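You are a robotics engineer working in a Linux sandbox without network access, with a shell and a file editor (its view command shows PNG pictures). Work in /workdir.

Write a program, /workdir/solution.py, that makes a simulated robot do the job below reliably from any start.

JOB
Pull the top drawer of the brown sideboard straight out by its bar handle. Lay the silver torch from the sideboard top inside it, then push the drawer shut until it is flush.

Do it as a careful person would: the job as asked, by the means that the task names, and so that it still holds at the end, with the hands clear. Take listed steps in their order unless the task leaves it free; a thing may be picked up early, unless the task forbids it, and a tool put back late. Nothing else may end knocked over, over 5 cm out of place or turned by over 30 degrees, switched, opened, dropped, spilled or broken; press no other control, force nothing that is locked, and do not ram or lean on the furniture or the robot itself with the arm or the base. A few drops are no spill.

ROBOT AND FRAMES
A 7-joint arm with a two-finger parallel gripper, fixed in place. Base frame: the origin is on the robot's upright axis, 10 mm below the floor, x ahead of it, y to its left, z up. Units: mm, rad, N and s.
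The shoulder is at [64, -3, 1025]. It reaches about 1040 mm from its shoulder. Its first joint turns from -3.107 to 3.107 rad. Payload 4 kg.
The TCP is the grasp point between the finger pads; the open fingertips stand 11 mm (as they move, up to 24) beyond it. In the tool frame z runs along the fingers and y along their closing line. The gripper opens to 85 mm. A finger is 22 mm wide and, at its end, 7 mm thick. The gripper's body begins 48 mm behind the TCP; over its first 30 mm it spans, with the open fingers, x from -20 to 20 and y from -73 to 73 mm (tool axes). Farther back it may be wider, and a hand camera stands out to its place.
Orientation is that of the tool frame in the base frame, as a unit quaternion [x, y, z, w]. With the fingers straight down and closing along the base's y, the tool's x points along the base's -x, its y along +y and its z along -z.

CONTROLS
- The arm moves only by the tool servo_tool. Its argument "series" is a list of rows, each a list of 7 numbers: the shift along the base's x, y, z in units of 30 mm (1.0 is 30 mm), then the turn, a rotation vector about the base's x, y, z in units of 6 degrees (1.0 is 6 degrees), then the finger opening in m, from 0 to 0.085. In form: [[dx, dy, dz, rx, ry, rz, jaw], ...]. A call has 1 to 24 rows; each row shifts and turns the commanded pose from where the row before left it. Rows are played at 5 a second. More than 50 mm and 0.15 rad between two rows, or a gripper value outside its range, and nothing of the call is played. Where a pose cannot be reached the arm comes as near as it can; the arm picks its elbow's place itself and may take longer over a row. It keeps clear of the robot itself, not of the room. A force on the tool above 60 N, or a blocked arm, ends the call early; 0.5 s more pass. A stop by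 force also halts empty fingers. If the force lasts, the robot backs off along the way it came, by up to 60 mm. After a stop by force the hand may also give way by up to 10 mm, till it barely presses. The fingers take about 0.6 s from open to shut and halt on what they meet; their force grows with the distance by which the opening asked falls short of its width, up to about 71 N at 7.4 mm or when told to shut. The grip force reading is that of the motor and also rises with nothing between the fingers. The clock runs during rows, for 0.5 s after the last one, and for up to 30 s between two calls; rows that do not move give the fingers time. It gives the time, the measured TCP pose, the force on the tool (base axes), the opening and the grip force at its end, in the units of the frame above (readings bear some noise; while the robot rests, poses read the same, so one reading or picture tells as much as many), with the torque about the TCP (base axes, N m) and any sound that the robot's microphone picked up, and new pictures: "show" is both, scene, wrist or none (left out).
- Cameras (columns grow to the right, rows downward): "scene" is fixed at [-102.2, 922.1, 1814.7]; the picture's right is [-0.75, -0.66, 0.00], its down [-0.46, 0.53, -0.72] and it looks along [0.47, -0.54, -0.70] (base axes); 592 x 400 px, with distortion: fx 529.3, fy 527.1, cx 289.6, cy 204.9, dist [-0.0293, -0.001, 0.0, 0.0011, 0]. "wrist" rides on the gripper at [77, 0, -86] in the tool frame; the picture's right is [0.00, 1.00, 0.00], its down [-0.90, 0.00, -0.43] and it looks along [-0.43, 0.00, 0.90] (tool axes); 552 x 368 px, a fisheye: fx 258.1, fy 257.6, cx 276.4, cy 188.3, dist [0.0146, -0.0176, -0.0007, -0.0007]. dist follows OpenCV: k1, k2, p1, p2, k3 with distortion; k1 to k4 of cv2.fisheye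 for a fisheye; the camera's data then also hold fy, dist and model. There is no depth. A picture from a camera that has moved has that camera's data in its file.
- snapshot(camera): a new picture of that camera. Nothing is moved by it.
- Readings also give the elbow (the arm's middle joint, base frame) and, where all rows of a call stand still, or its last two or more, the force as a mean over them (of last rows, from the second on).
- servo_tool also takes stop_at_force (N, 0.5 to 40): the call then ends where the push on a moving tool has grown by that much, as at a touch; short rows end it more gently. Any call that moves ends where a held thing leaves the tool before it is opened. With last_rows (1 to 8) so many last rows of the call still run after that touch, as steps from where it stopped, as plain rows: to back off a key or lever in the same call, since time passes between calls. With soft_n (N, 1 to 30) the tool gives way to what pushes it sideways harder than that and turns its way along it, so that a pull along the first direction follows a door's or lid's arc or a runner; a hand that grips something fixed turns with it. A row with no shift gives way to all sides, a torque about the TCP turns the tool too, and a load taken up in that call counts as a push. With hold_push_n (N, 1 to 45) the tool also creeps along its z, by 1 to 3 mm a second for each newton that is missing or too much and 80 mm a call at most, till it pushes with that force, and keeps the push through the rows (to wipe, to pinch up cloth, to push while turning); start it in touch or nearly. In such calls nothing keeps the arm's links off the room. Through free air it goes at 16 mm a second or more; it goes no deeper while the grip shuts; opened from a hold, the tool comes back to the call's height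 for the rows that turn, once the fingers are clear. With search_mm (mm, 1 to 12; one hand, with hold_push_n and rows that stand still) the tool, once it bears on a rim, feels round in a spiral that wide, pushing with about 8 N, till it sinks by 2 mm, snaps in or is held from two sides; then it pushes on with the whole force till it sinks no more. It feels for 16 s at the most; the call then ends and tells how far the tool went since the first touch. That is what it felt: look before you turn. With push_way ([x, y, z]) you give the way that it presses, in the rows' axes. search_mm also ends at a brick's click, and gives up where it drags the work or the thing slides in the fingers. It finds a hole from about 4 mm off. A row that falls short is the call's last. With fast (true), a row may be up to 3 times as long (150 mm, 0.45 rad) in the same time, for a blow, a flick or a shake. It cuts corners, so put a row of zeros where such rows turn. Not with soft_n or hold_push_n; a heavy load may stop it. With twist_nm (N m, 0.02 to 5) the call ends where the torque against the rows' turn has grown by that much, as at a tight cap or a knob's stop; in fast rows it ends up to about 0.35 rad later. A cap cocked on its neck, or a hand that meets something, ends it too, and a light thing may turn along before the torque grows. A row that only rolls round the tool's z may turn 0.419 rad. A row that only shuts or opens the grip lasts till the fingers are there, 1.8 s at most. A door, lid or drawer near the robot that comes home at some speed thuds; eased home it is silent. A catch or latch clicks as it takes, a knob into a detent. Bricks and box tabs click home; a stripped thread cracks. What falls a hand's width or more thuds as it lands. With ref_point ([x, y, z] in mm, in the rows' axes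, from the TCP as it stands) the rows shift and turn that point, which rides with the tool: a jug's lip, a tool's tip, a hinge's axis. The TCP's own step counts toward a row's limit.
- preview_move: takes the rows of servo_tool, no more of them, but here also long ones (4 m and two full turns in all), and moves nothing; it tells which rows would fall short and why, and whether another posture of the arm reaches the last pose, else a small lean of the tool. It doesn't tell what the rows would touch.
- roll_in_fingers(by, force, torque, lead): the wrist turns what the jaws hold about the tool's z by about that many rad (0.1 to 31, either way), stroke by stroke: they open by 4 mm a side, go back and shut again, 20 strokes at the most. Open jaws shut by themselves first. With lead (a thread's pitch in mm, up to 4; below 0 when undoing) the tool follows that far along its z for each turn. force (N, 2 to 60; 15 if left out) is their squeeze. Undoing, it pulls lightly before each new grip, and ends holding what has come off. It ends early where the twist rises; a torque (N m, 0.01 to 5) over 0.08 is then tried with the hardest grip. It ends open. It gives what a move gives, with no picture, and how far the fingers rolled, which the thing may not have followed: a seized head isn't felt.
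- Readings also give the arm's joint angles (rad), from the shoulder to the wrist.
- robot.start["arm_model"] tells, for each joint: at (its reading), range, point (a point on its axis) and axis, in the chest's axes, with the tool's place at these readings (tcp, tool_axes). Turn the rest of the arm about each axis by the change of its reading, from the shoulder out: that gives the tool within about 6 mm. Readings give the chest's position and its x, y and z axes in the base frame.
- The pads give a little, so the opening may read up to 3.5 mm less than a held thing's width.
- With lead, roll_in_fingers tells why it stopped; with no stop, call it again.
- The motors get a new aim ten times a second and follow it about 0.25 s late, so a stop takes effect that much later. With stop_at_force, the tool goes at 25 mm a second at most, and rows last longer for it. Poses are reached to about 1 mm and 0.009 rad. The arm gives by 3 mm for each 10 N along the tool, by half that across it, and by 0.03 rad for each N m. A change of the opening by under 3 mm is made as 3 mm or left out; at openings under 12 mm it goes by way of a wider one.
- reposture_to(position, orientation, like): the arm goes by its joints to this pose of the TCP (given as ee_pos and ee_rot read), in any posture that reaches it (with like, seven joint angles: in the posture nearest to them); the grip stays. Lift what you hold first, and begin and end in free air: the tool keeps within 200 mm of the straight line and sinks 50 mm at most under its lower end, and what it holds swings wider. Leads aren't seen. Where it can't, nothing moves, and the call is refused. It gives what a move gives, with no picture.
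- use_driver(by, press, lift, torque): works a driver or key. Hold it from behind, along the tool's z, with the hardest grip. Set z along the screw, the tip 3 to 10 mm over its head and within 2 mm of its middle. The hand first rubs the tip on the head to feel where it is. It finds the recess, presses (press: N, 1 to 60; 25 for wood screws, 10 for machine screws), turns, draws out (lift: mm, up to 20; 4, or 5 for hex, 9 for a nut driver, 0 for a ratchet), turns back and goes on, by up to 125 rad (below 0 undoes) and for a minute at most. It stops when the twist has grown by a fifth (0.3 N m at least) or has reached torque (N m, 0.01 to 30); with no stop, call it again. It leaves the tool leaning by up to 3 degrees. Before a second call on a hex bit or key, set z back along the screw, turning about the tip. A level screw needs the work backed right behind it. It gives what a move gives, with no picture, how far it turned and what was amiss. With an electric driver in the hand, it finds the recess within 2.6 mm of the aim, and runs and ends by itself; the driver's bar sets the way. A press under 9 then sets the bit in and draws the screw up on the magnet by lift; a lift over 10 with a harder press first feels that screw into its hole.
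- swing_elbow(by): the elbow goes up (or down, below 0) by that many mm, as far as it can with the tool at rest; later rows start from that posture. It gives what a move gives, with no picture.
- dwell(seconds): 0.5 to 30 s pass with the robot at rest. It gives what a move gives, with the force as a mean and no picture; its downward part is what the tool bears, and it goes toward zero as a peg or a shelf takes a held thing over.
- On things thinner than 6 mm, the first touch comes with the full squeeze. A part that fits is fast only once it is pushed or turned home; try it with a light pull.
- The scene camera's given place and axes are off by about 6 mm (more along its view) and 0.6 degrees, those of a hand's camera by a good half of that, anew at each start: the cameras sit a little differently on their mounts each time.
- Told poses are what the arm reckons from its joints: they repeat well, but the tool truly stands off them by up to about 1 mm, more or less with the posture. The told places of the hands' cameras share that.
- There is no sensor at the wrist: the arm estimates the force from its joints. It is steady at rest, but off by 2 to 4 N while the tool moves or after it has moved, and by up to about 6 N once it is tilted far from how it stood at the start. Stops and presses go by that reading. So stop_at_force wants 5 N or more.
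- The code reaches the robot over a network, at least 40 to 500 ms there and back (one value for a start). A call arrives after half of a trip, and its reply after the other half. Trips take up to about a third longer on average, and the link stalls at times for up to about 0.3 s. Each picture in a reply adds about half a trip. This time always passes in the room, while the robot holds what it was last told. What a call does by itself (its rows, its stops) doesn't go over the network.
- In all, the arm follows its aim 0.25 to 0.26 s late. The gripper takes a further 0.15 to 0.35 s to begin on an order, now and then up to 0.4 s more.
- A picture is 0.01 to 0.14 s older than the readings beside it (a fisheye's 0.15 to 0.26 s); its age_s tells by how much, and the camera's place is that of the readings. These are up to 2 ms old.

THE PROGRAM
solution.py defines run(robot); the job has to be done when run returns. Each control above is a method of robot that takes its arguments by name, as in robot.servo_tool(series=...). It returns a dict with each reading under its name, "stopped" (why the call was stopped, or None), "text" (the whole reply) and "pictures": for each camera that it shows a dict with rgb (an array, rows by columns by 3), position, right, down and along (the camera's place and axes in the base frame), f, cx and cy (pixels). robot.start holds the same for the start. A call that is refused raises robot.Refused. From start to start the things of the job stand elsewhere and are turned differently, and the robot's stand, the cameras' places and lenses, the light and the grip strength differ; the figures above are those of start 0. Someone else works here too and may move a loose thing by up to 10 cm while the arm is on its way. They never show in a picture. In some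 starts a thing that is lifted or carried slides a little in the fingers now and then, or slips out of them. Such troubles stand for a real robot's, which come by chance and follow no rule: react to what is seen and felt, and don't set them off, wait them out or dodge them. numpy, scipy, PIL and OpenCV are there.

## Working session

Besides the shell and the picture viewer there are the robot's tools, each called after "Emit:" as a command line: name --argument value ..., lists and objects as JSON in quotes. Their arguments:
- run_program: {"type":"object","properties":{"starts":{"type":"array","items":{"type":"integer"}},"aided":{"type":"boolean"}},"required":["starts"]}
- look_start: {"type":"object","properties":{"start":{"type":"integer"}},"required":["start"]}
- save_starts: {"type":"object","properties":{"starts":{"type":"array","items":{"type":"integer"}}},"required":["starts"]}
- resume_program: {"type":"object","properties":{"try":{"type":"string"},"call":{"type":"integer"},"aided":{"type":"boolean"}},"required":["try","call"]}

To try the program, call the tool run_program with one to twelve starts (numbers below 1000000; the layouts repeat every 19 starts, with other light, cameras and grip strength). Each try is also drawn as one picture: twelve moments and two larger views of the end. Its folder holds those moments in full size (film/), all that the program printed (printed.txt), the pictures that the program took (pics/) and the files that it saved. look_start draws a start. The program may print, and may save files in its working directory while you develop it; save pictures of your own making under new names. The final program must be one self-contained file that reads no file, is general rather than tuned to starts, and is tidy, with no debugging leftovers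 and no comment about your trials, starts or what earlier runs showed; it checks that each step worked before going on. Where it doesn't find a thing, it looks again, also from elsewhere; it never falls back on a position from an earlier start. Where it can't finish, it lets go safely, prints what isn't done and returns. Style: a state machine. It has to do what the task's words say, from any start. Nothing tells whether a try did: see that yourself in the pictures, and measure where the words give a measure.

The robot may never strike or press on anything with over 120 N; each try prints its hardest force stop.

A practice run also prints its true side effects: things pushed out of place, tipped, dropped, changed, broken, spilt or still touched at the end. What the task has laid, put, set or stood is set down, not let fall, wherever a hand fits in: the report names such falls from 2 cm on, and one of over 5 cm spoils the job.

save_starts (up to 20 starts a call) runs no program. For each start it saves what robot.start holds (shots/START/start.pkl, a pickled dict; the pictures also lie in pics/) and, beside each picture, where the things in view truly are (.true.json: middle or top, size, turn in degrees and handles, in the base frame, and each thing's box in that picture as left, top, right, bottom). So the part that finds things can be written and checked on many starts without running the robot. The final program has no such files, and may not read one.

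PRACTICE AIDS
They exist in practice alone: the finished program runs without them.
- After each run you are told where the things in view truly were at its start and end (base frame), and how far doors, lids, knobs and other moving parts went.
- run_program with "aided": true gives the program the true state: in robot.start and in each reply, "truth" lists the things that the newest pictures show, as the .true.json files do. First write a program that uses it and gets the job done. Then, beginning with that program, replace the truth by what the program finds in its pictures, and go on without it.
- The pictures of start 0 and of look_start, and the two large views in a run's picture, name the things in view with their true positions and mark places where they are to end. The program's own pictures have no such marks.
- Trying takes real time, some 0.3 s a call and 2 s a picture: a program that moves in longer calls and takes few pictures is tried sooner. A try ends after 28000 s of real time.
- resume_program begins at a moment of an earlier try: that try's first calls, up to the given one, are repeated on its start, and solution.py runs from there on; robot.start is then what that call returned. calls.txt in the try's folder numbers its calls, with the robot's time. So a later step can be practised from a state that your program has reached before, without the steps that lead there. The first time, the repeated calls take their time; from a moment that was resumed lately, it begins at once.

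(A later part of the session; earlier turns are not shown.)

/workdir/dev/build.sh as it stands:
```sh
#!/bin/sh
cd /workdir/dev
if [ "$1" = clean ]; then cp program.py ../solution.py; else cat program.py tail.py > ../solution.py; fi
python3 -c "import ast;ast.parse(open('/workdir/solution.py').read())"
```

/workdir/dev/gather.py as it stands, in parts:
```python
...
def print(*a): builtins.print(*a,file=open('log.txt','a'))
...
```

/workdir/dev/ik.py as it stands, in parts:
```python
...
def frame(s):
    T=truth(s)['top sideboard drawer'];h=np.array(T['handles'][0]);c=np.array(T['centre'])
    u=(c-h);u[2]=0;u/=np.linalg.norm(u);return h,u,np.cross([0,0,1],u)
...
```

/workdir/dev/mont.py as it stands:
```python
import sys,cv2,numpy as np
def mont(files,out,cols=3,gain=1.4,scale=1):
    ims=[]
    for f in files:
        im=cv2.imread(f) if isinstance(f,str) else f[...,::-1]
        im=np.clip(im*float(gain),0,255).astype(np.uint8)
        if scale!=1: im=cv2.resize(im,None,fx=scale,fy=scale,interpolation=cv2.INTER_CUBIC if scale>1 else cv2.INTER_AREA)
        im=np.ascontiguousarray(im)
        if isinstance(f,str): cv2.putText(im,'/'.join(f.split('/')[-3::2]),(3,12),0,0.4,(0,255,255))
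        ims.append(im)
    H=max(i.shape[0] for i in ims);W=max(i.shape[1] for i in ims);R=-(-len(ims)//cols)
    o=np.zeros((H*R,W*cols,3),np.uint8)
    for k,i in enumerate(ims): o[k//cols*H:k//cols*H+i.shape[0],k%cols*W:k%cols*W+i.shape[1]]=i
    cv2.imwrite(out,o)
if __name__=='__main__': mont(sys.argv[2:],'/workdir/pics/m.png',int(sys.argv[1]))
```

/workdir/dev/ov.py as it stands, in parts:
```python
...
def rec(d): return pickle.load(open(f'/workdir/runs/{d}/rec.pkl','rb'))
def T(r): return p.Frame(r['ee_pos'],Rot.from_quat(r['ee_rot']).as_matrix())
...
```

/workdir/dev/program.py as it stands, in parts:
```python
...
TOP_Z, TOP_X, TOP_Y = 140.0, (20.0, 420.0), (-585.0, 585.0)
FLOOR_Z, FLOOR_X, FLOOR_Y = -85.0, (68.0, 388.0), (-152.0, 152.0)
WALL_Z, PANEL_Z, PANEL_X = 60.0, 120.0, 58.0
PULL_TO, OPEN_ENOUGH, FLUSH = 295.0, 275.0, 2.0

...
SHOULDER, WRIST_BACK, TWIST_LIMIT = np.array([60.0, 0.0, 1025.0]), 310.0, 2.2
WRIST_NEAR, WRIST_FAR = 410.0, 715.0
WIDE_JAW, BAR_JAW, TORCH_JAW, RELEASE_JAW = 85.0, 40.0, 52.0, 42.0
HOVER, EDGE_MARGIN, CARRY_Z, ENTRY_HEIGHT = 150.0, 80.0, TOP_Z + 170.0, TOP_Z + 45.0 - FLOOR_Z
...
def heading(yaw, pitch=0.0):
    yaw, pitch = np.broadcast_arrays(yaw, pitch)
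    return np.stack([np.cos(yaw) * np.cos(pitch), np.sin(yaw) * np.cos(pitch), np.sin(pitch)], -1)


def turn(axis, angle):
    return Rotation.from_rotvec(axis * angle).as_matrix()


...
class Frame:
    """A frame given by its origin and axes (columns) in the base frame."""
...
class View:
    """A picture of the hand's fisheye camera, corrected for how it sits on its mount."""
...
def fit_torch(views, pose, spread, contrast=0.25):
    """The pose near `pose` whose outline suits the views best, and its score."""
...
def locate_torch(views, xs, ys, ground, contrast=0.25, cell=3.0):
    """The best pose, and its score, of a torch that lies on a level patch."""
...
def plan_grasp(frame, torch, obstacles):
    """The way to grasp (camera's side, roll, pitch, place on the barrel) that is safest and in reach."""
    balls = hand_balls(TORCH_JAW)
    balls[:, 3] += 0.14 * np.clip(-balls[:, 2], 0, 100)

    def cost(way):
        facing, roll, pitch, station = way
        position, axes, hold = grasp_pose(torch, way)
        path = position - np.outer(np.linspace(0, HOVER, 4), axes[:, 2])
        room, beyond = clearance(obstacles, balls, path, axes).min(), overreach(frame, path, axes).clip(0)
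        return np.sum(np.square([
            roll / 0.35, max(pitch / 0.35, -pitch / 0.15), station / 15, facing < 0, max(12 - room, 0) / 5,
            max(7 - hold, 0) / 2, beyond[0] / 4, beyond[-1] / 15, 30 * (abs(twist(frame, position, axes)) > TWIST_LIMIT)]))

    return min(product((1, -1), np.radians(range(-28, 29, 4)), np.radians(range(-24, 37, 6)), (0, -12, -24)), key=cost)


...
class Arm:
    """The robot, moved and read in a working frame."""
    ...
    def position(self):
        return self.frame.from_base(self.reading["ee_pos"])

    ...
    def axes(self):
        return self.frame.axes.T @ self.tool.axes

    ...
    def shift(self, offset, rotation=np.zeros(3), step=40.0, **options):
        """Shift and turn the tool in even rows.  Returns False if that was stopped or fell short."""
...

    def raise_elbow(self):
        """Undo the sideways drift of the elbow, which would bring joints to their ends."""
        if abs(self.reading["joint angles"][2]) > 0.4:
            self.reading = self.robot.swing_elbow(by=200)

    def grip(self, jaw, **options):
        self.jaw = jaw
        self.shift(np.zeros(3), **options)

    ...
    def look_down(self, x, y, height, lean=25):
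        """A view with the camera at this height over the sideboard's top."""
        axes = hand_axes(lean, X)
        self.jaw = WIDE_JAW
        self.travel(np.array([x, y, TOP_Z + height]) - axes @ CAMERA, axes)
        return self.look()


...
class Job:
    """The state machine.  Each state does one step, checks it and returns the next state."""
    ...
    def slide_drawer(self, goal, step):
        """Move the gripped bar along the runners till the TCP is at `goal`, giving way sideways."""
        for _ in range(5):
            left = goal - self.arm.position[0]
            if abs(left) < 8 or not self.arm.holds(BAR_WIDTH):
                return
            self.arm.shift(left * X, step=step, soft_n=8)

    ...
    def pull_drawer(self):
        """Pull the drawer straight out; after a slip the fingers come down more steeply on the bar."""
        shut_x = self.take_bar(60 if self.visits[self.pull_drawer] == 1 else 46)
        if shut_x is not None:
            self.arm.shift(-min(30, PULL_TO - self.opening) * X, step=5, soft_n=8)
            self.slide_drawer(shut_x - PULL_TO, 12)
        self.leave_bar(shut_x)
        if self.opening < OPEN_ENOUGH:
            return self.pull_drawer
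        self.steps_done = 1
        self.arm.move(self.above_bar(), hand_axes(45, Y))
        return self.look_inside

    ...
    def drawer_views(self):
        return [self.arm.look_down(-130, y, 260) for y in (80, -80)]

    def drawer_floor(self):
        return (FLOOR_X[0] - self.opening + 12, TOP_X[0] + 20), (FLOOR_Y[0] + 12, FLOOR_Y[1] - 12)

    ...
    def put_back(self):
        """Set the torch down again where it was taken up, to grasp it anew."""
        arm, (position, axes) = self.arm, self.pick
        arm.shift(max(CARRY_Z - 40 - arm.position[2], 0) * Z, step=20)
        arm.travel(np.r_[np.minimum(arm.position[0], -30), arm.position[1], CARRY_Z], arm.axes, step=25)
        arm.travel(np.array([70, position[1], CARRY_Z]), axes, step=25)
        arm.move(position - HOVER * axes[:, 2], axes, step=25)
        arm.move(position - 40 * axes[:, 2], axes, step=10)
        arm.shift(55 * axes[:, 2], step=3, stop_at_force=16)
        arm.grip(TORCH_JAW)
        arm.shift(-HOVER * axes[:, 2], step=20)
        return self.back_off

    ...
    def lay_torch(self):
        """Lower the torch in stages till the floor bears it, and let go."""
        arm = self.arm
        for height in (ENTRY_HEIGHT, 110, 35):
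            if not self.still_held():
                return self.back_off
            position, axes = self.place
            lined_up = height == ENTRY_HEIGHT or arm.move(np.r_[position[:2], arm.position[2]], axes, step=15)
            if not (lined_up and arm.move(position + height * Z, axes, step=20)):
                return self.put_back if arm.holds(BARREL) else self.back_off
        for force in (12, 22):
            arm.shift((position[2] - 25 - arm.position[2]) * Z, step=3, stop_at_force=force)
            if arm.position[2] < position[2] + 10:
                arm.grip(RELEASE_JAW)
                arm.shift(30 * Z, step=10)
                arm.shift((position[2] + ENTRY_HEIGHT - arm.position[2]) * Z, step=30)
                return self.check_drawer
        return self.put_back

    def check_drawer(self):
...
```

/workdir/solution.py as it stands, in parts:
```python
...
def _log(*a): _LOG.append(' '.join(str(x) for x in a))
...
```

```bash
cd /workdir/dev && sed -n '/STATE carry_torch/,$p' ../runs/013_start1007/log.txt | tac | sed '/STATE grasp_torch/q' | tac | sed '/STATE check_drawer/q' | sed -E 's/ j \[[^]]*\]//' | cut -c1-170 | tail -38; python3 ov.py 4 013_start1007:carry_torch,lay_torch
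```

```text
  67 135.9s servo 1 {'show': 'wrist'} [ 151.6 -362.9  168.9] F [-2. -3. -0.] gap 52.4 0.1  
    > fit_torch (array([ 155.72, -362.33,  157.56,    6.13,    0.05]), 0.96) 0.0s
  68 138.3s servo 1 {} [ 151.3 -362.9  168.9] F [-1. -3. -0.] gap 29.9 78.9  
    > plan_lift [ 131.31 -362.88  318.86] 0.0s
  69 141.4s servo 11 {} [ 131.5 -362.2  317.9] F [-1. -1. -6.] gap 29.6 78.6  
STATE carry_torch
  70 142.5s servo 1 {'show': 'wrist'} [ 131.6 -362.   317.8] F [-2. -3. -5.] gap 29.6 78.3  
    > fit_torch (array([ 0.75, -0.03, 11.77,  0.  ,  0.06]), 0.96) 0.0s
    > fit_torch (array([ 5.28,  0.23, 13.19, -0.01,  0.14]), 0.95) 0.1s
    > plan_laying (array([-121.62,   61.9 ,  -56.21]), array([0.93, 0.36, 0.1 ]), array([ 0.05,  0.17, -0.98])) 0.6s
  71 144.9s servo 3 {} [  69.7 -361.5  310.5] F [-1. -2. -5.] gap 29.6 79.1  
  72 146.0s servo 1 {'show': 'wrist'} [  69.6 -362.1  310.3] F [-2. -3. -6.] gap 29.6 78.4  
    > fit_torch (array([ 0.3 , -0.29, 12.13,  0.01,  0.06]), 0.95) 0.0s
    > fit_torch (array([ 4.67, -0.  , 14.11, -0.01,  0.16]), 0.91) 0.0s
  73 148.9s servo 8 {} [  61.  -170.   309.6] F [-1. -3. -5.] gap 29.6 78.5  
  74 150.0s servo 1 {'show': 'wrist'} [  60.7 -170.1  310. ] F [-1. -4. -6.] gap 29.6 78.7  
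    > fit_torch (array([ 1.18,  0.17, 13.8 ,  0.  ,  0.07]), 0.96) 0.0s
    > fit_torch (array([ 8.62,  0.13, 13.2 , -0.  ,  0.22]), 1.0) 0.0s
  75 152.5s servo 7 {} [-69.9 -68.  310.1] F [-2. -2. -3.] gap 29.6 78.2  
STATE lay_torch
  76 153.6s servo 1 {'show': 'wrist'} [-69.9 -68.1 309.7] F [-2. -1. -3.] gap 29.6 79.2  
    > fit_torch (array([ 0.67, -0.23, 14.21, -0.  ,  0.09]), 0.87) 0.0s
    > fit_torch (array([ 6.31, -0.63, 13.01, -0.01,  0.24]), 1.0) 0.0s
  77 156.5s servo 9 {} [-121.1   62.   213.7] F [ 0. -2. -5.] gap 29.6 78.5  
  78 157.6s servo 1 {'show': 'wrist'} [-121.6   62.   213.6] F [-0. -2. -5.] gap 29.6 77.7  
    > fit_torch (array([ 3.54,  0.37, 15.66, -0.05,  0.11]), 0.64) 0.1s
    > fit_torch (array([15.52, -0.86, 16.52, -0.01,  0.33]), 0.78) 0.0s
  79 160.3s servo 8 {} [-121.8   61.9   54.7] F [-1. -2. -5.] gap 29.6 78.0  
  80 161.4s servo 1 {'show': 'wrist'} [-121.7   61.8   53.7] F [-1. -2. -6.] gap 29.6 78.2  
    > fit_torch (array([-0.66, -0.36, 14.68,  0.  ,  0.09]), 0.88) 0.0s
    > fit_torch (array([ 5.59, -0.12, 12.66,  0.  ,  0.22]), 0.97) 0.0s
  81 163.3s servo 4 {} [-121.6   61.8  -20.9] F [-1. -2. -3.] gap 29.6 77.6  
  82 166.6s servo 21 {'stop_at_force': 12} [-119.    64.7  -41.8] F [-3. -2. -4.] gap 29.6 78.3 stopped in row 12: the force on the tool changed by as much as was asked; 
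  83 169.7s servo 14 {'stop_at_force': 22} [-113.7   70.7  -50.5] F [-1. -2. -2.] gap 29.6 77.8 stopped in row 11: the force on the tool changed by as much as was asked; 
  84 171.2s servo 1 {} [-113.9   71.   -50.4] F [-1. -2. -1.] gap 42.3 0.1  
  85 172.7s servo 3 {} [-114.    70.9  -20.6] F [-0. -1. -1.] gap 42.3 0.1  
  86 175.2s servo 8 {} [-114.2   70.5  213.9] F [-2. -3. -1.] gap 42.3 0.0  
STATE check_drawer
```

View /workdir/pics/m.png

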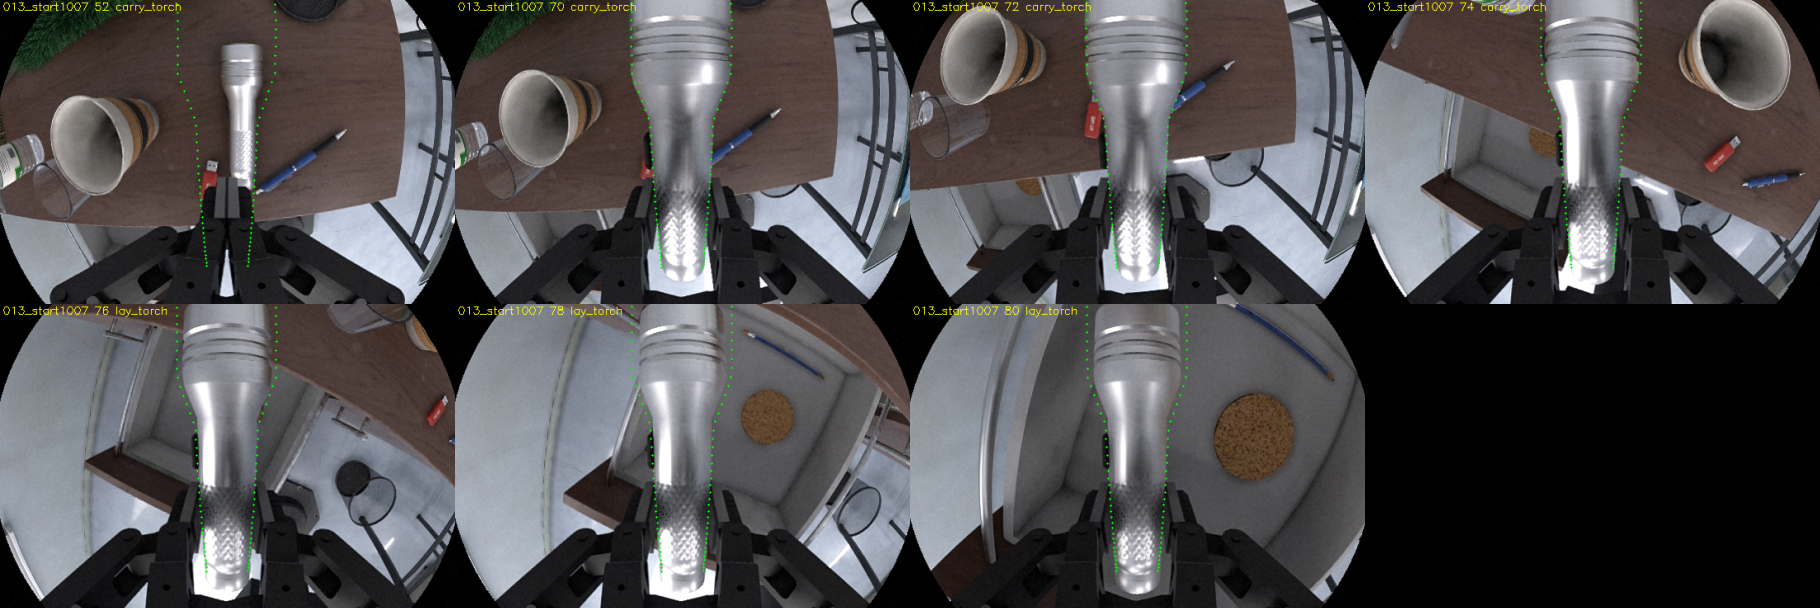

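```bash
cd /workdir && grep calibrate runs/013_start14/log.txt; cat dev/program.py > solution.py && cat >> solution.py <<'EOF'

def run(robot):
    np.set_printoptions(precision=1, suppress=True, linewidth=200)
    arm = Arm(robot)
    arm.frame = Frame([519, 547, 658], turn(Z, np.radians(6)))
    arm.jaw = 0
    def show(t): print(t, arm.position, np.array(arm.reading['ft_force']) @ arm.frame.axes, arm.reading['finger_gap'], arm.reading['stopped'])
    show('start')
    arm.grip(0, soft_n=4); show('soft')
    arm.shift(0.5 * np.array(arm.reading['ft_force']) @ arm.frame.axes); show('unload')
    arm.grip(40); show('open')
EOF
```

```text
    > calibrate (array([-0.58, -2.7 ,  0.44]), array([-0.02, -0.23, -0.23]), array([518.59, 548.54, 656.24, 518.24, 548.56, 419.52]), np.float64(6.421168974411874)) 0.4s
```

Emit:
resume_program --try "013_start14" --call 17

```text
start 14: the program ran to its end; ended at 38 s after 3 calls; force stops 0; side effects: none; picture: runs/014_start14/film.png
truly, at the start (base frame, mm): top sideboard drawer middle [690.0, 567.0, 626.0], slid to 0.0 (shut 0.0, open 308.0); torch middle [805.0, 50.0, 817.0], turned -80.0 degrees
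truly, at the end (base frame, mm): top sideboard drawer middle [397.0, 534.0, 626.0], slid to 294.3 (shut 0.0, open 308.0); torch middle [805.0, 50.0, 817.0], turned -80.0 degrees; top sideboard drawer inside top [454.0, 540.0, 571.0], turned -84.0 degrees; coaster middle [456.0, 503.0, 574.0], turned -86.0 degrees; pencil middle [575.0, 536.0, 575.0], turned -85.0 degrees
truly, parts that move: top sideboard drawer slides from 0 (shut) to 308 (open) mm: 0 at the start, 0 to 294.3 on the way, 294.3 at the end; middle sideboard drawer slides from 0 (shut) to 308 (open) mm: 0 at the start, 0 to 0 on the way, 0 at the end
start [-296.2   -0.5    0.3] [34.7 -8.5  6.3] 11.5 None
soft [-296.2   -0.5    0.4] [25.5 -6.7  5.2] 11.5 None
unload [-296.2   -0.6    0.5] [10.9 -4.1  1.2] 11.5 None
open [-296.1   -0.8    0.5] [0.3 0.7 0.2] 40.0 None
```

```bash
cd /workdir/dev && cat > t13.py <<'EOF'
import sys,glob,re,numpy as np,program as p
from ov import *
np.set_printoptions(precision=2,suppress=True,linewidth=200)
for d in sorted(sum([glob.glob(f'/workdir/runs/{a}*') for a in sys.argv[1:]],[])):
    d=d.split('/')[-1];R=rec(d);out=[]
    for r in R:
        if r['state'] in('carry_torch','lay_torch') and 25<r['finger_gap']<34:
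            w=p.View(r['pictures']['wrist'],r['mount'],T(r),r['finger_gap']);h=r['held']
            _,s0=p.fit_torch([w],h,(1.5,1.5,1.5,.015,.02),.15)
            q,s=p.fit_torch([w],h,(2,1.5,2,.015,.15),.15)
            a=p.heading(*h[3:]);b=p.heading(*q[3:])
            out.append(f'{(q[2]+95*b[2]-h[2]-95*a[2]):4.0f}({s:.2f}/{s0:.2f})')
    log=open(f'/workdir/runs/{d}/log.txt').read()
    print(d[:13].ljust(13),*out[-6:])
EOF
python3 t13.py 009 011 012 013
```

```text
009_start13      2(0.96/0.96)    5(0.96/0.96)   10(0.89/0.88)    7(0.88/0.87)   17(0.94/0.87)   31(0.96/0.84)
009_start21      5(0.87/0.88)    2(0.84/0.84)    2(0.85/0.85)   10(0.85/0.86)   12(0.82/0.81)    6(0.77/0.79)
009_start22     10(0.92/0.88)   12(0.92/0.89)   10(0.96/0.96)    8(0.89/0.88)   10(0.92/0.87)   16(0.91/0.82)
009_start23     -1(0.83/0.84)   15(0.89/0.84)    8(0.84/0.77)    8(0.85/0.79)    4(0.77/0.78)   16(0.78/0.69)
009_start24      2(0.99/1.00)   -0(1.00/1.00)    7(1.00/1.00)   13(0.99/0.98)   12(0.92/0.86)   -2(0.90/0.89)
009_start25      2(0.81/0.81)    5(0.81/0.81)    7(0.81/0.81)    9(0.72/0.75)   13(0.77/0.75)   17(0.80/0.66)
009_start26     15(0.70/0.72)   13(0.71/0.64)   13(0.68/0.68)   14(0.71/0.65)   23(0.82/0.70)   23(0.82/0.77)
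009_start27     11(0.85/0.91)   11(0.84/0.89)   13(0.86/0.85)   14(0.87/0.86)   15(0.81/0.76)   -1(0.75/0.71)
009_start28      0(1.00/1.00)    1(0.94/0.97)    3(0.97/0.99)    5(0.89/0.88)    7(0.90/0.87)    1(0.73/0.78)
009_start29      5(0.80/0.79)    4(0.73/0.75)   13(0.99/0.99)   11(0.93/0.90)   18(0.97/0.93)    1(0.90/0.89)
009_start30      5(0.92/0.96)    9(0.91/0.91)   10(0.84/0.83)    7(0.79/0.78)   16(0.81/0.75)   15(0.79/0.73)
009_start31     16(0.95/0.95)   14(0.96/0.96)    6(0.88/0.90)    4(0.96/0.95)    5(0.94/0.93)   -2(0.86/0.91)
011_start13     11(0.89/0.85)   15(0.94/0.75)   12(0.80/0.79)   13(0.74/0.74)   22(0.78/0.71)   28(0.77/0.63)
011_start2       9(0.84/0.85)   10(0.85/0.85)    9(0.85/0.84)    9(0.82/0.77)   11(0.81/0.79)   15(0.90/0.76)
011_start26      4(0.99/0.99)    4(1.00/1.00)   12(1.00/1.00)   21(0.95/0.91)   23(0.96/0.87)   10(0.94/0.93)
012_start1       4(0.95/0.95)    6(0.96/0.90)   12(0.87/0.78)    7(0.88/0.86)   18(0.84/0.77)   12(0.81/0.78)
012_start10    -14(0.70/0.64)   -3(0.74/0.74)    0(0.74/0.74)   -4(0.73/0.73)   -6(0.72/0.72)   -2(0.67/0.66)
012_start12     15(0.93/0.87)   14(0.91/0.81)    3(0.83/0.80)   12(0.80/0.74)   17(0.79/0.70)   15(0.77/0.66)
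012_start14     18(0.78/0.72)   16(0.82/0.69)   10(0.88/0.81)   10(0.61/0.73)   17(0.82/0.72)   15(0.77/0.71)
012_start18      1(0.96/0.96)    4(0.88/0.89)    6(0.89/0.82)    7(0.83/0.91)    9(0.87/0.78)   15(0.83/0.85)
012_start3       7(1.00/0.96)    9(1.00/0.96)    6(0.96/0.95)   11(0.89/0.84)   13(0.95/0.92)   15(0.92/0.84)
012_start5      -0(0.96/0.96)   -1(0.96/0.96)    5(0.89/0.89)    8(0.87/0.86)    9(0.94/0.91)   19(0.88/0.77)
012_start7       7(0.87/0.84)    7(0.86/0.86)   11(0.87/0.85)    7(0.82/0.72)    9(0.81/0.71)   16(0.74/0.60)
013_start1007    5(0.96/0.96)    4(0.95/0.95)    9(0.96/0.96)   24(1.00/0.87)   36(0.86/0.64)   23(0.96/0.88)
013_start1008    8(0.99/0.98)    3(0.95/0.95)   11(0.77/0.75)    7(0.86/0.88)   22(0.85/0.76)   10(0.84/0.78)
013_start1009    4(0.96/0.91)    1(0.81/0.83)    4(0.85/0.82)    1(0.84/0.83)   15(0.74/0.78)   -1(0.76/0.77)
013_start1010   -1(0.96/0.96)   10(0.96/0.96)    6(1.00/0.96)    1(0.94/0.94)   11(0.93/0.94)   -3(0.91/0.91)
013_start1011   -1(1.00/1.00)    9(1.00/0.99)   23(0.99/0.98)    3(0.99/0.99)   15(0.93/0.87)   -5(0.95/0.95)
013_start14     23(0.85/0.80)   16(0.84/0.82)   11(0.89/0.88)   10(0.82/0.64)   16(0.79/0.74)   14(0.82/0.72)
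```

```bash
cd /workdir/dev && python3 - <<'EOF'
s=open('program.py').read()
def rep(a,b):
    global s
    assert s.count(a)==1,(s.count(a),a)
    s=s.replace(a,b)
rep('''        for force in (12, 22):
            arm.shift((position[2] - 25 - arm.position[2]) * Z, step=3, stop_at_force=force)
            if arm.position[2] < position[2] + 10:
                arm.grip(RELEASE_JAW)
                arm.shift(30 * Z, step=10)
                arm.shift((position[2] + ENTRY_HEIGHT - arm.position[2]) * Z, step=30)
                return self.check_drawer
        return self.put_back
''','''        if not self.set_down(position, Z):
            return self.put_back
        arm.grip(RELEASE_JAW)
        arm.shift(30 * Z, step=10)
        arm.shift((position[2] + ENTRY_HEIGHT - arm.position[2]) * Z, step=30)
        return self.check_drawer

    def set_down(self, position, way_up):
        """Feel down to the ground; a torch that meets it with one end is pressed level.  Returns whether it is."""
        arm = self.arm
        for force, slack in ((12, 8), (22, 8), (22, 12), (22, 16)):
            arm.shift(position - 25 * way_up - arm.position, step=3, stop_at_force=force)
            if arm.position[2] < position[2] + slack:
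                return True
        return False
''')
rep('''        arm.shift(55 * axes[:, 2], step=3, stop_at_force=16)
''','''        self.set_down(position, -axes[:, 2])
''')
rep('''            self.slide_drawer(shut_x - PULL_TO, 12)
''','''            self.slide_drawer(shut_x - PULL_TO, 12)
            self.arm.unload()
''')
rep('''    def raise_elbow(self):''','''    def unload(self):
        """Give way to a marked force, so that the arm doesn't spring when the fingers open."""
        force = np.array(self.reading["ft_force"]) @ self.frame.axes
        if np.linalg.norm(force) > 12:
            self.shift(ARM_GIVE * force)

    def raise_elbow(self):''')
rep('''WRIST_NEAR, WRIST_FAR = 410.0, 715.0
''','''WRIST_NEAR, WRIST_FAR, ARM_GIVE = 410.0, 715.0, 0.7
''')
open('program.py','w').write(s)
EOF
./build.sh; cat >> ../solution.py <<'EOF'
_pg=plan_grasp; _n=[0]
def plan_grasp(frame, torch, obstacles):
    w=_pg(frame,torch,obstacles); _n[0]+=1
    if _n[0]>1: return w
    return (w[0], w[1], np.radians(-24 if frame.origin[0]<560 else -14), w[3])
_pl=plan_lift
def plan_lift(frame, held, *a):
    r=_pl(frame,held,*a)
    if _n[0]==1: _log('TRUE held', held); held[4]=-0.04 if frame.origin[0]>530 else -0.25
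    return r
EOF
```

```text
(no output)
```

Emit:
run_program --starts '[18,12,7]'

```text
start 18: the program ran to its end; ended at 197 s after 108 calls; force stops 0; side effects: none; picture: runs/015_start18/film.png
truly, at the start (base frame, mm): top sideboard drawer middle [708.0, 469.0, 632.0], slid to 0.0 (shut 0.0, open 308.0); torch middle [721.0, 79.0, 823.0], turned -5.0 degrees
truly, at the end (base frame, mm): top sideboard drawer middle [708.0, 469.0, 632.0], slid to 0.0 (shut 0.0, open 308.0); tumbler middle [679.0, 349.0, 847.0], turned -90.0 degrees; water bottle middle [730.0, 489.0, 907.0], turned -90.0 degrees; usb stick middle [591.0, 109.0, 805.0], turned -20.0 degrees; lid middle [730.0, 489.0, 1011.0], turned -90.0 degrees; paper cup middle [682.0, 189.0, 857.0], turned -90.0 degrees
truly, parts that move: top sideboard drawer slides from 0 (shut) to 308 (open) mm: 0 at the start, 0 to 291.7 on the way, 0 at the end; middle sideboard drawer slides from 0 (shut) to 308 (open) mm: 0 at the start, 0 to 0 on the way, 0 at the end; right sideboard door turns from 0 (shut) to 108 (open) degrees: 0 at the start, 0 to 0 on the way, 0 at the end; left sideboard door turns from 0 (shut) to 108 (open) degrees: 0 at the start, 0 to 0 on the way, 0 at the end
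Done: the torch lies in the top drawer, which is shut.
fi_d me_b pu_d lo_i fi_t gr_t ba_o fi_t gr_t ca_t ba_o fi_t gr_t ca_t la_t ch_d pu_d

start 12: the program ran to its end; ended at 143 s after 74 calls; force stops 0; side effects: none; picture: runs/015_start12/film.png
truly, at the start (base frame, mm): top sideboard drawer middle [795.0, 458.0, 622.0], slid to 0.0 (shut 0.0, open 308.0); torch middle [667.0, 128.0, 813.0], turned -82.0 degrees
truly, at the end (base frame, mm): top sideboard drawer middle [795.0, 458.0, 622.0], slid to 0.0 (shut 0.0, open 308.0); tumbler middle [762.0, 339.0, 837.0], turned -92.0 degrees; water bottle middle [817.0, 477.0, 897.0], turned -92.0 degrees; lid middle [817.0, 477.0, 1001.0], turned -92.0 degrees
truly, parts that move: top sideboard drawer slides from 0 (shut) to 308 (open) mm: 0 at the start, 0 to 293.5 on the way, 0 at the end; middle sideboard drawer slides from 0 (shut) to 308 (open) mm: 0 at the start, 0 to 0 on the way, 0 at the end; right sideboard door turns from 0 (shut) to 108 (open) degrees: 0 at the start, 0 to 0 on the way, 0 at the end; left sideboard door turns from 0 (shut) to 108 (open) degrees: 0 at the start, 0 to 0 on the way, 0 at the end
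Done: the torch lies in the top drawer, which is shut.
fi_d me_b pu_d lo_i fi_t gr_t ca_t la_t ch_d pu_d

start 7: the program ran to its end; ended at 138 s after 77 calls; force stops 0; side effects: none; picture: runs/015_start7/film.png
truly, at the start (base frame, mm): top sideboard drawer middle [641.0, 601.0, 638.0], slid to 0.0 (shut 0.0, open 308.0); torch middle [574.0, 132.0, 830.0], turned 94.0 degrees
truly, at the end (base frame, mm): top sideboard drawer middle [641.0, 601.0, 638.0], slid to 0.0 (shut 0.0, open 308.0); tumbler middle [625.0, 479.0, 853.0], turned -84.0 degrees; water bottle middle [660.0, 623.0, 914.0], turned -84.0 degrees; lid middle [660.0, 623.0, 1017.0], turned -84.0 degrees
truly, parts that move: top sideboard drawer slides from 0 (shut) to 308 (open) mm: 0 at the start, 0 to 295.7 on the way, 0 at the end; middle sideboard drawer slides from 0 (shut) to 308 (open) mm: 0 at the start, 0 to 0 on the way, 0 at the end; right sideboard door turns from 0 (shut) to 108 (open) degrees: 0 at the start, 0 to 0 on the way, 0 at the end; left sideboard door turns from 0 (shut) to 108 (open) degrees: 0 at the start, 0 to 0 on the way, 0 at the end
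Done: the torch lies in the top drawer, which is shut.
fi_d me_b pu_d lo_i fi_t gr_t ca_t la_t ch_d pu_d
```

```bash
cd /workdir/dev && python3 summ.py 015; for s in 18 12 7; do echo == $s; sed -n '/TRUE held/,/STATE check_drawer/p' ../runs/015_start$s/log.txt | grep -E 'TRUE|STATE|plan_lay|stop_at|fit_t' | sed -E 's/ j \[[^]]*\]//' | cut -c1-130 | head -32; done
```

```text
015_start12 j2 0.4 j3 0.6 j7 2.1 o292.8 s0.98 s0.98 G1,0,0,0,0 L20,0 P dz14/g30.1 dz12/g29.7 dz1/g29.7 c0.93 o292.5 o-0.22
015_start18 j2 0.3 j3 0.8 j7 2.2 o289.9 s0.94 s0.99 G1,4,0,0,0 s0.95 s0.99 G1,8,6,0,0 L0,0 SLIP[grasp_torch [ 162. -390.  250.] up 80] s0.87 s0.99 G1,12,24,-24,0 L40,-60 P dz1/g28.8 c0.98 o290.3 o-0.36
015_start7 j2 0.3 j3 0.7 j7 2.0 pull_drawer:stopped in row 24: the arm was blocked (hand on something outside); th o294.2 s0.96 s1.0 G1,0,0,0,0 L40,0 P dz0/g29.1 c0.93 o293.9 o-0.88
== 18
== 12
TRUE held [ 0.34  0.   12.15  0.   -0.29]
STATE carry_torch
    > fit_torch (array([-2.86, -1.35,  9.27, -0.01, -0.06]), 0.77) 0.0s
    > fit_torch (array([-1.91, -0.64, 13.25, -0.02, -0.25]), 0.84) 0.0s
    > plan_laying (array([-123.27,   55.93,  -55.25]), array([0.99, 0.16, 0.01]), array([ 0.01,  0.  , -1.  ])) 0.4s
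    > fit_torch (array([-2.87, -1.59,  9.36, -0.01, -0.06]), 0.78) 0.0s
    > fit_torch (array([-2.03, -0.73, 13.43, -0.02, -0.25]), 0.84) 0.0s
    > fit_torch (array([ 0.95, -6.32, 14.96, -0.01, -0.05]), 0.88) 0.0s
    > fit_torch (array([-3.18, -0.53, 17.44,  0.  , -0.32]), 0.87) 0.0s
STATE lay_torch
    > fit_torch (array([ 2.46, -5.5 , 15.06,  0.01, -0.02]), 0.9) 0.0s
    > fit_torch (array([ 3.03, -5.27, 18.58, -0.  , -0.13]), 0.82) 0.0s
    > fit_torch (array([-1.03, -4.34, 13.42,  0.01, -0.02]), 0.74) 0.0s
    > fit_torch (array([-0.21, -4.9 , 17.28,  0.02, -0.09]), 0.79) 0.0s
    > fit_torch (array([ 0.95, -6.18, 12.18, -0.01, -0.06]), 0.75) 0.0s
    > fit_torch (array([-5.26, -2.45, 14.12,  0.  , -0.22]), 0.39) 0.0s
  52 99.8s servo 21 {'stop_at_force': 12} [-123.    56.3  -40.8] F [-0.  2.  0.] gap 30.1 76.7 stopped in row 12: the force on the
  53 102.4s servo 14 {'stop_at_force': 22} [-120.2   58.2  -43.5] F [-1.  2. -0.] gap 29.7 76.6 stopped in row 9: the force on the
  54 105.2s servo 13 {'stop_at_force': 22} [-117.5   58.6  -53.9] F [-1.  2.  2.] gap 29.7 77.2 stopped in row 11: the force on th
STATE check_drawer
== 7
TRUE held [ 0.18 -0.   13.14  0.   -0.47]
STATE carry_torch
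    > fit_torch (array([-0.61,  0.47,  9.66, -0.  , -0.33]), 0.27) 0.0s
    > fit_torch (array([-3.04,  1.56, 11.55,  0.  , -0.47]), 0.61) 0.0s
    > plan_laying (array([-71.16,  71.  , -54.62]), array([-0.93,  0.31, -0.2 ]), array([ 0.23,  0.07, -0.97])) 0.6s
    > fit_torch (array([-5.87,  1.73,  6.45,  0.01, -0.33]), 0.45) 0.0s
    > fit_torch (array([-5.12,  2.16, 11.87, -0.  , -0.45]), 0.51) 0.0s
    > fit_torch (array([ 0.35, -4.62, 13.36,  0.04, -0.28]), 0.35) 0.0s
    > fit_torch (array([-10.85,  -0.89,  14.16,   0.03,  -0.42]), 0.6) 0.0s
STATE lay_torch
    > fit_torch (array([ 0.18,  2.84, 10.87,  0.02, -0.3 ]), 0.48) 0.0s
    > fit_torch (array([-8.86,  3.1 , 16.29,  0.01, -0.36]), 0.44) 0.0s
    > fit_torch (array([-0.02, -6.02, 10.1 , -0.01, -0.29]), 0.5) 0.0s
    > fit_torch (array([-0.96, -4.77, 15.42,  0.03, -0.45]), 0.63) 0.0s
    > fit_torch (array([-0.48,  1.27, 12.05,  0.03, -0.25]), 0.16) 0.0s
    > fit_torch (array([-8.13, -6.05, 13.98,  0.02, -0.36]), 0.58) 0.0s
  56 98.7s servo 21 {'stop_at_force': 12} [-68.3  73.5 -54.4] F [ 2. -1.  2.] gap 29.1 85.4 stopped in row 17: the force on the to
STATE check_drawer
```

```bash
cd /workdir/dev && sed -n '/left the tool/,/STATE lay/p' ../runs/015_start18/log.txt | grep -E 'STATE|plan_|fit_t|wrist' | sed -E 's/ j \[[^]]*\]//' | cut -c1-130 | sed -n 8,26p; python3 - <<'EOF'
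from ov import *
R=rec('015_start18');print([(r['tag'],r['state'][:4]) for r in R])
EOF
python3 ov.py 4 015_start18:grasp_torch,carry_torch
```

```text
    > fit_torch (array([ 202.01, -352.17,  157.6 ,    3.07,    0.05]), 0.67) 0.1s
    > fit_torch (array([202.15, 250.45, 157.6 ,   2.91,   0.05]), 0.27) 0.1s
  65 116.1s servo 1 {'show': 'wrist'} [  82.7 -353.1  381.2] F [-1. -2. -1.] gap 85.3 0.1  
    > fit_torch (array([ 151.43, -352.83,  157.6 ,    0.03,    0.05]), 0.99) 0.0s
    > fit_torch (array([ 202.08, -351.05,  157.6 ,    3.1 ,    0.05]), 0.76) 0.0s
    > fit_torch (array([ 131.61, -354.01,  157.59,    0.04,    0.05]), 0.61) 0.0s
STATE grasp_torch
    > plan_grasp (1, array([12., 24.]), -24) 0.4s
  68 120.2s servo 1 {'show': 'wrist'} [  59.4 -387.2  308. ] F [-2. -1. -2.] gap 52.4 0.1  
    > fit_torch (array([ 151.63, -353.03,  157.59,    0.03,    0.05]), 0.99) 0.0s
  70 123.0s servo 1 {'show': 'wrist'} [  93.7 -369.9  231. ] F [-2. -2. -2.] gap 52.4 0.1  
    > fit_torch (array([ 151.54, -352.8 ,  157.59,    0.03,    0.05]), 0.99) 0.0s
  72 127.4s servo 1 {'show': 'wrist'} [ 119.8 -357.1  174.1] F [-2. -3. -1.] gap 52.4 0.1  
    > fit_torch (array([ 149.72, -352.9 ,  157.59,    0.02,    0.05]), 0.99) 0.0s
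    > plan_lift [ 159.72 -416.9   324.27] 0.0s
STATE carry_torch
  75 133.6s servo 1 {'show': 'wrist'} [ 159.  -417.1  324.1] F [-0. -1. -2.] gap 29.3 64.3  
    > fit_torch (array([22.16, -0.2 , 28.6 , -0.  ,  0.38]), 1.0) 0.0s
    > fit_torch (array([22.35, -0.16, 28.66, -0.  ,  0.39]), 1.0) 0.0s
[('3', 'find'), ('5', 'meas'), ('7', 'meas'), ('9', 'meas'), ('11', 'meas'), ('21', 'pull'), ('24', 'look'), ('26', 'look'), ('28', 'find'), ('30', 'find'), ('32', 'find'), ('34', 'gras'), ('36', 'gras'), ('38', 'gras'), ('42', 'find'), ('44', 'find'), ('46', 'find'), ('49', 'gras'), ('51', 'gras'), ('53', 'gras'), ('56', 'carr'), ('61', 'find'), ('63', 'find'), ('65', 'find'), ('68', 'gras'), ('70', 'gras'), ('72', 'gras'), ('75', 'carr'), ('77', 'carr'), ('79', 'carr'), ('81', 'lay_'), ('83', 'lay_'), ('85', 'lay_'), ('92', 'chec'), ('94', 'chec'), ('97', 'chec'), ('107', 'push')]
```

View /workdir/pics/m.png

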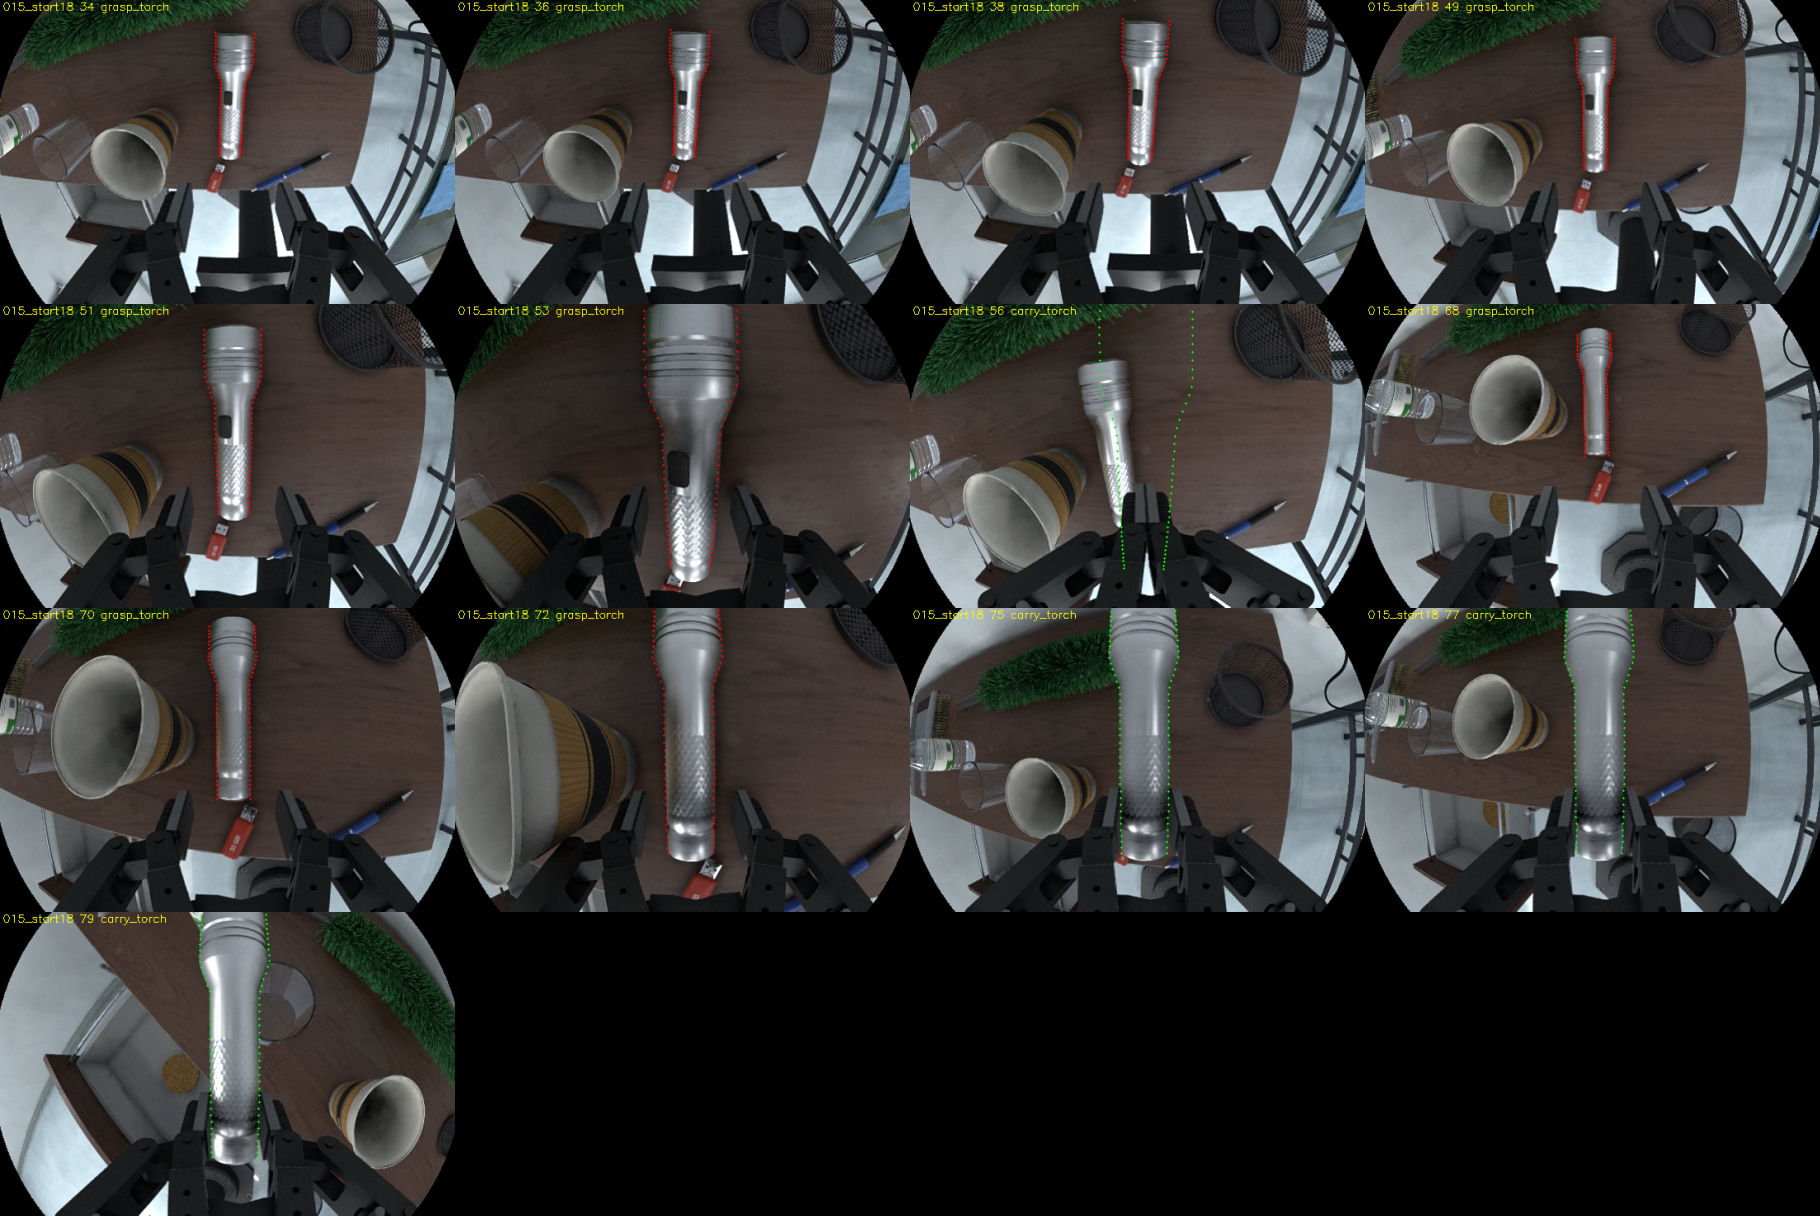

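```bash
cd /workdir/dev && python3 - <<'EOF'
s=open('program.py').read()
def rep(a,b):
    global s
    assert s.count(a)==1,(s.count(a),a)
    s=s.replace(a,b)
rep('''    return min(product((1, -1), np.radians(range(-28, 29, 4)), np.radians(range(-24, 37, 6)), (0, -12, -24)), key=cost)
''','''    rolls, pitches = np.radians(range(-28, 29, 4)), np.radians(range(-24, 37, 6))
    return min(product((1, -1), rolls, pitches, (0, -12, -24, -36)), key=cost)
''')
rep('85.0, 40.0, 52.0, 42.0','85.0, 40.0, 50.0, 42.0')
rep('295.0, 275.0, 2.0','295.0, 275.0, 2.5')
open('program.py','w').write(s)
EOF
./build.sh; cat >> ../solution.py <<'EOF'
_ft=Job.find_torch; _cd=Job.check_drawer
def find_torch(self):
    nxt=_ft(self)
    if self.visits[self.find_torch]==1:
        views=self.drawer_views()
        for v,e in zip(views,self.empty_drawer): v.light=v.light-e.light
        print('empty drawer', round(locate_torch(views,*self.drawer_floor(),FLOOR_Z,0.15)[1],2))
        self.arm.look_down(120,-400,370)
    return nxt
def check_drawer(self):
    views=[];sc=[]
    for x, y, lean in ((30, -220, 29), (120, -470, 18), (220, -380, 25), (30, 0, 29), (30, 250, 29)):
        views.append(self.arm.look_down(x,y,370,lean))
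        if len(views)>1:
            q,s=locate_torch(views[-2:],TOP_X,TOP_Y,TOP_Z); sc.append((q[:2].round().tolist(),round(float(s),2)))
    print('bare top',sc)
    return _cd(self)
Job.find_torch=find_torch; Job.check_drawer=check_drawer
EOF
```

```text
(no output)
```

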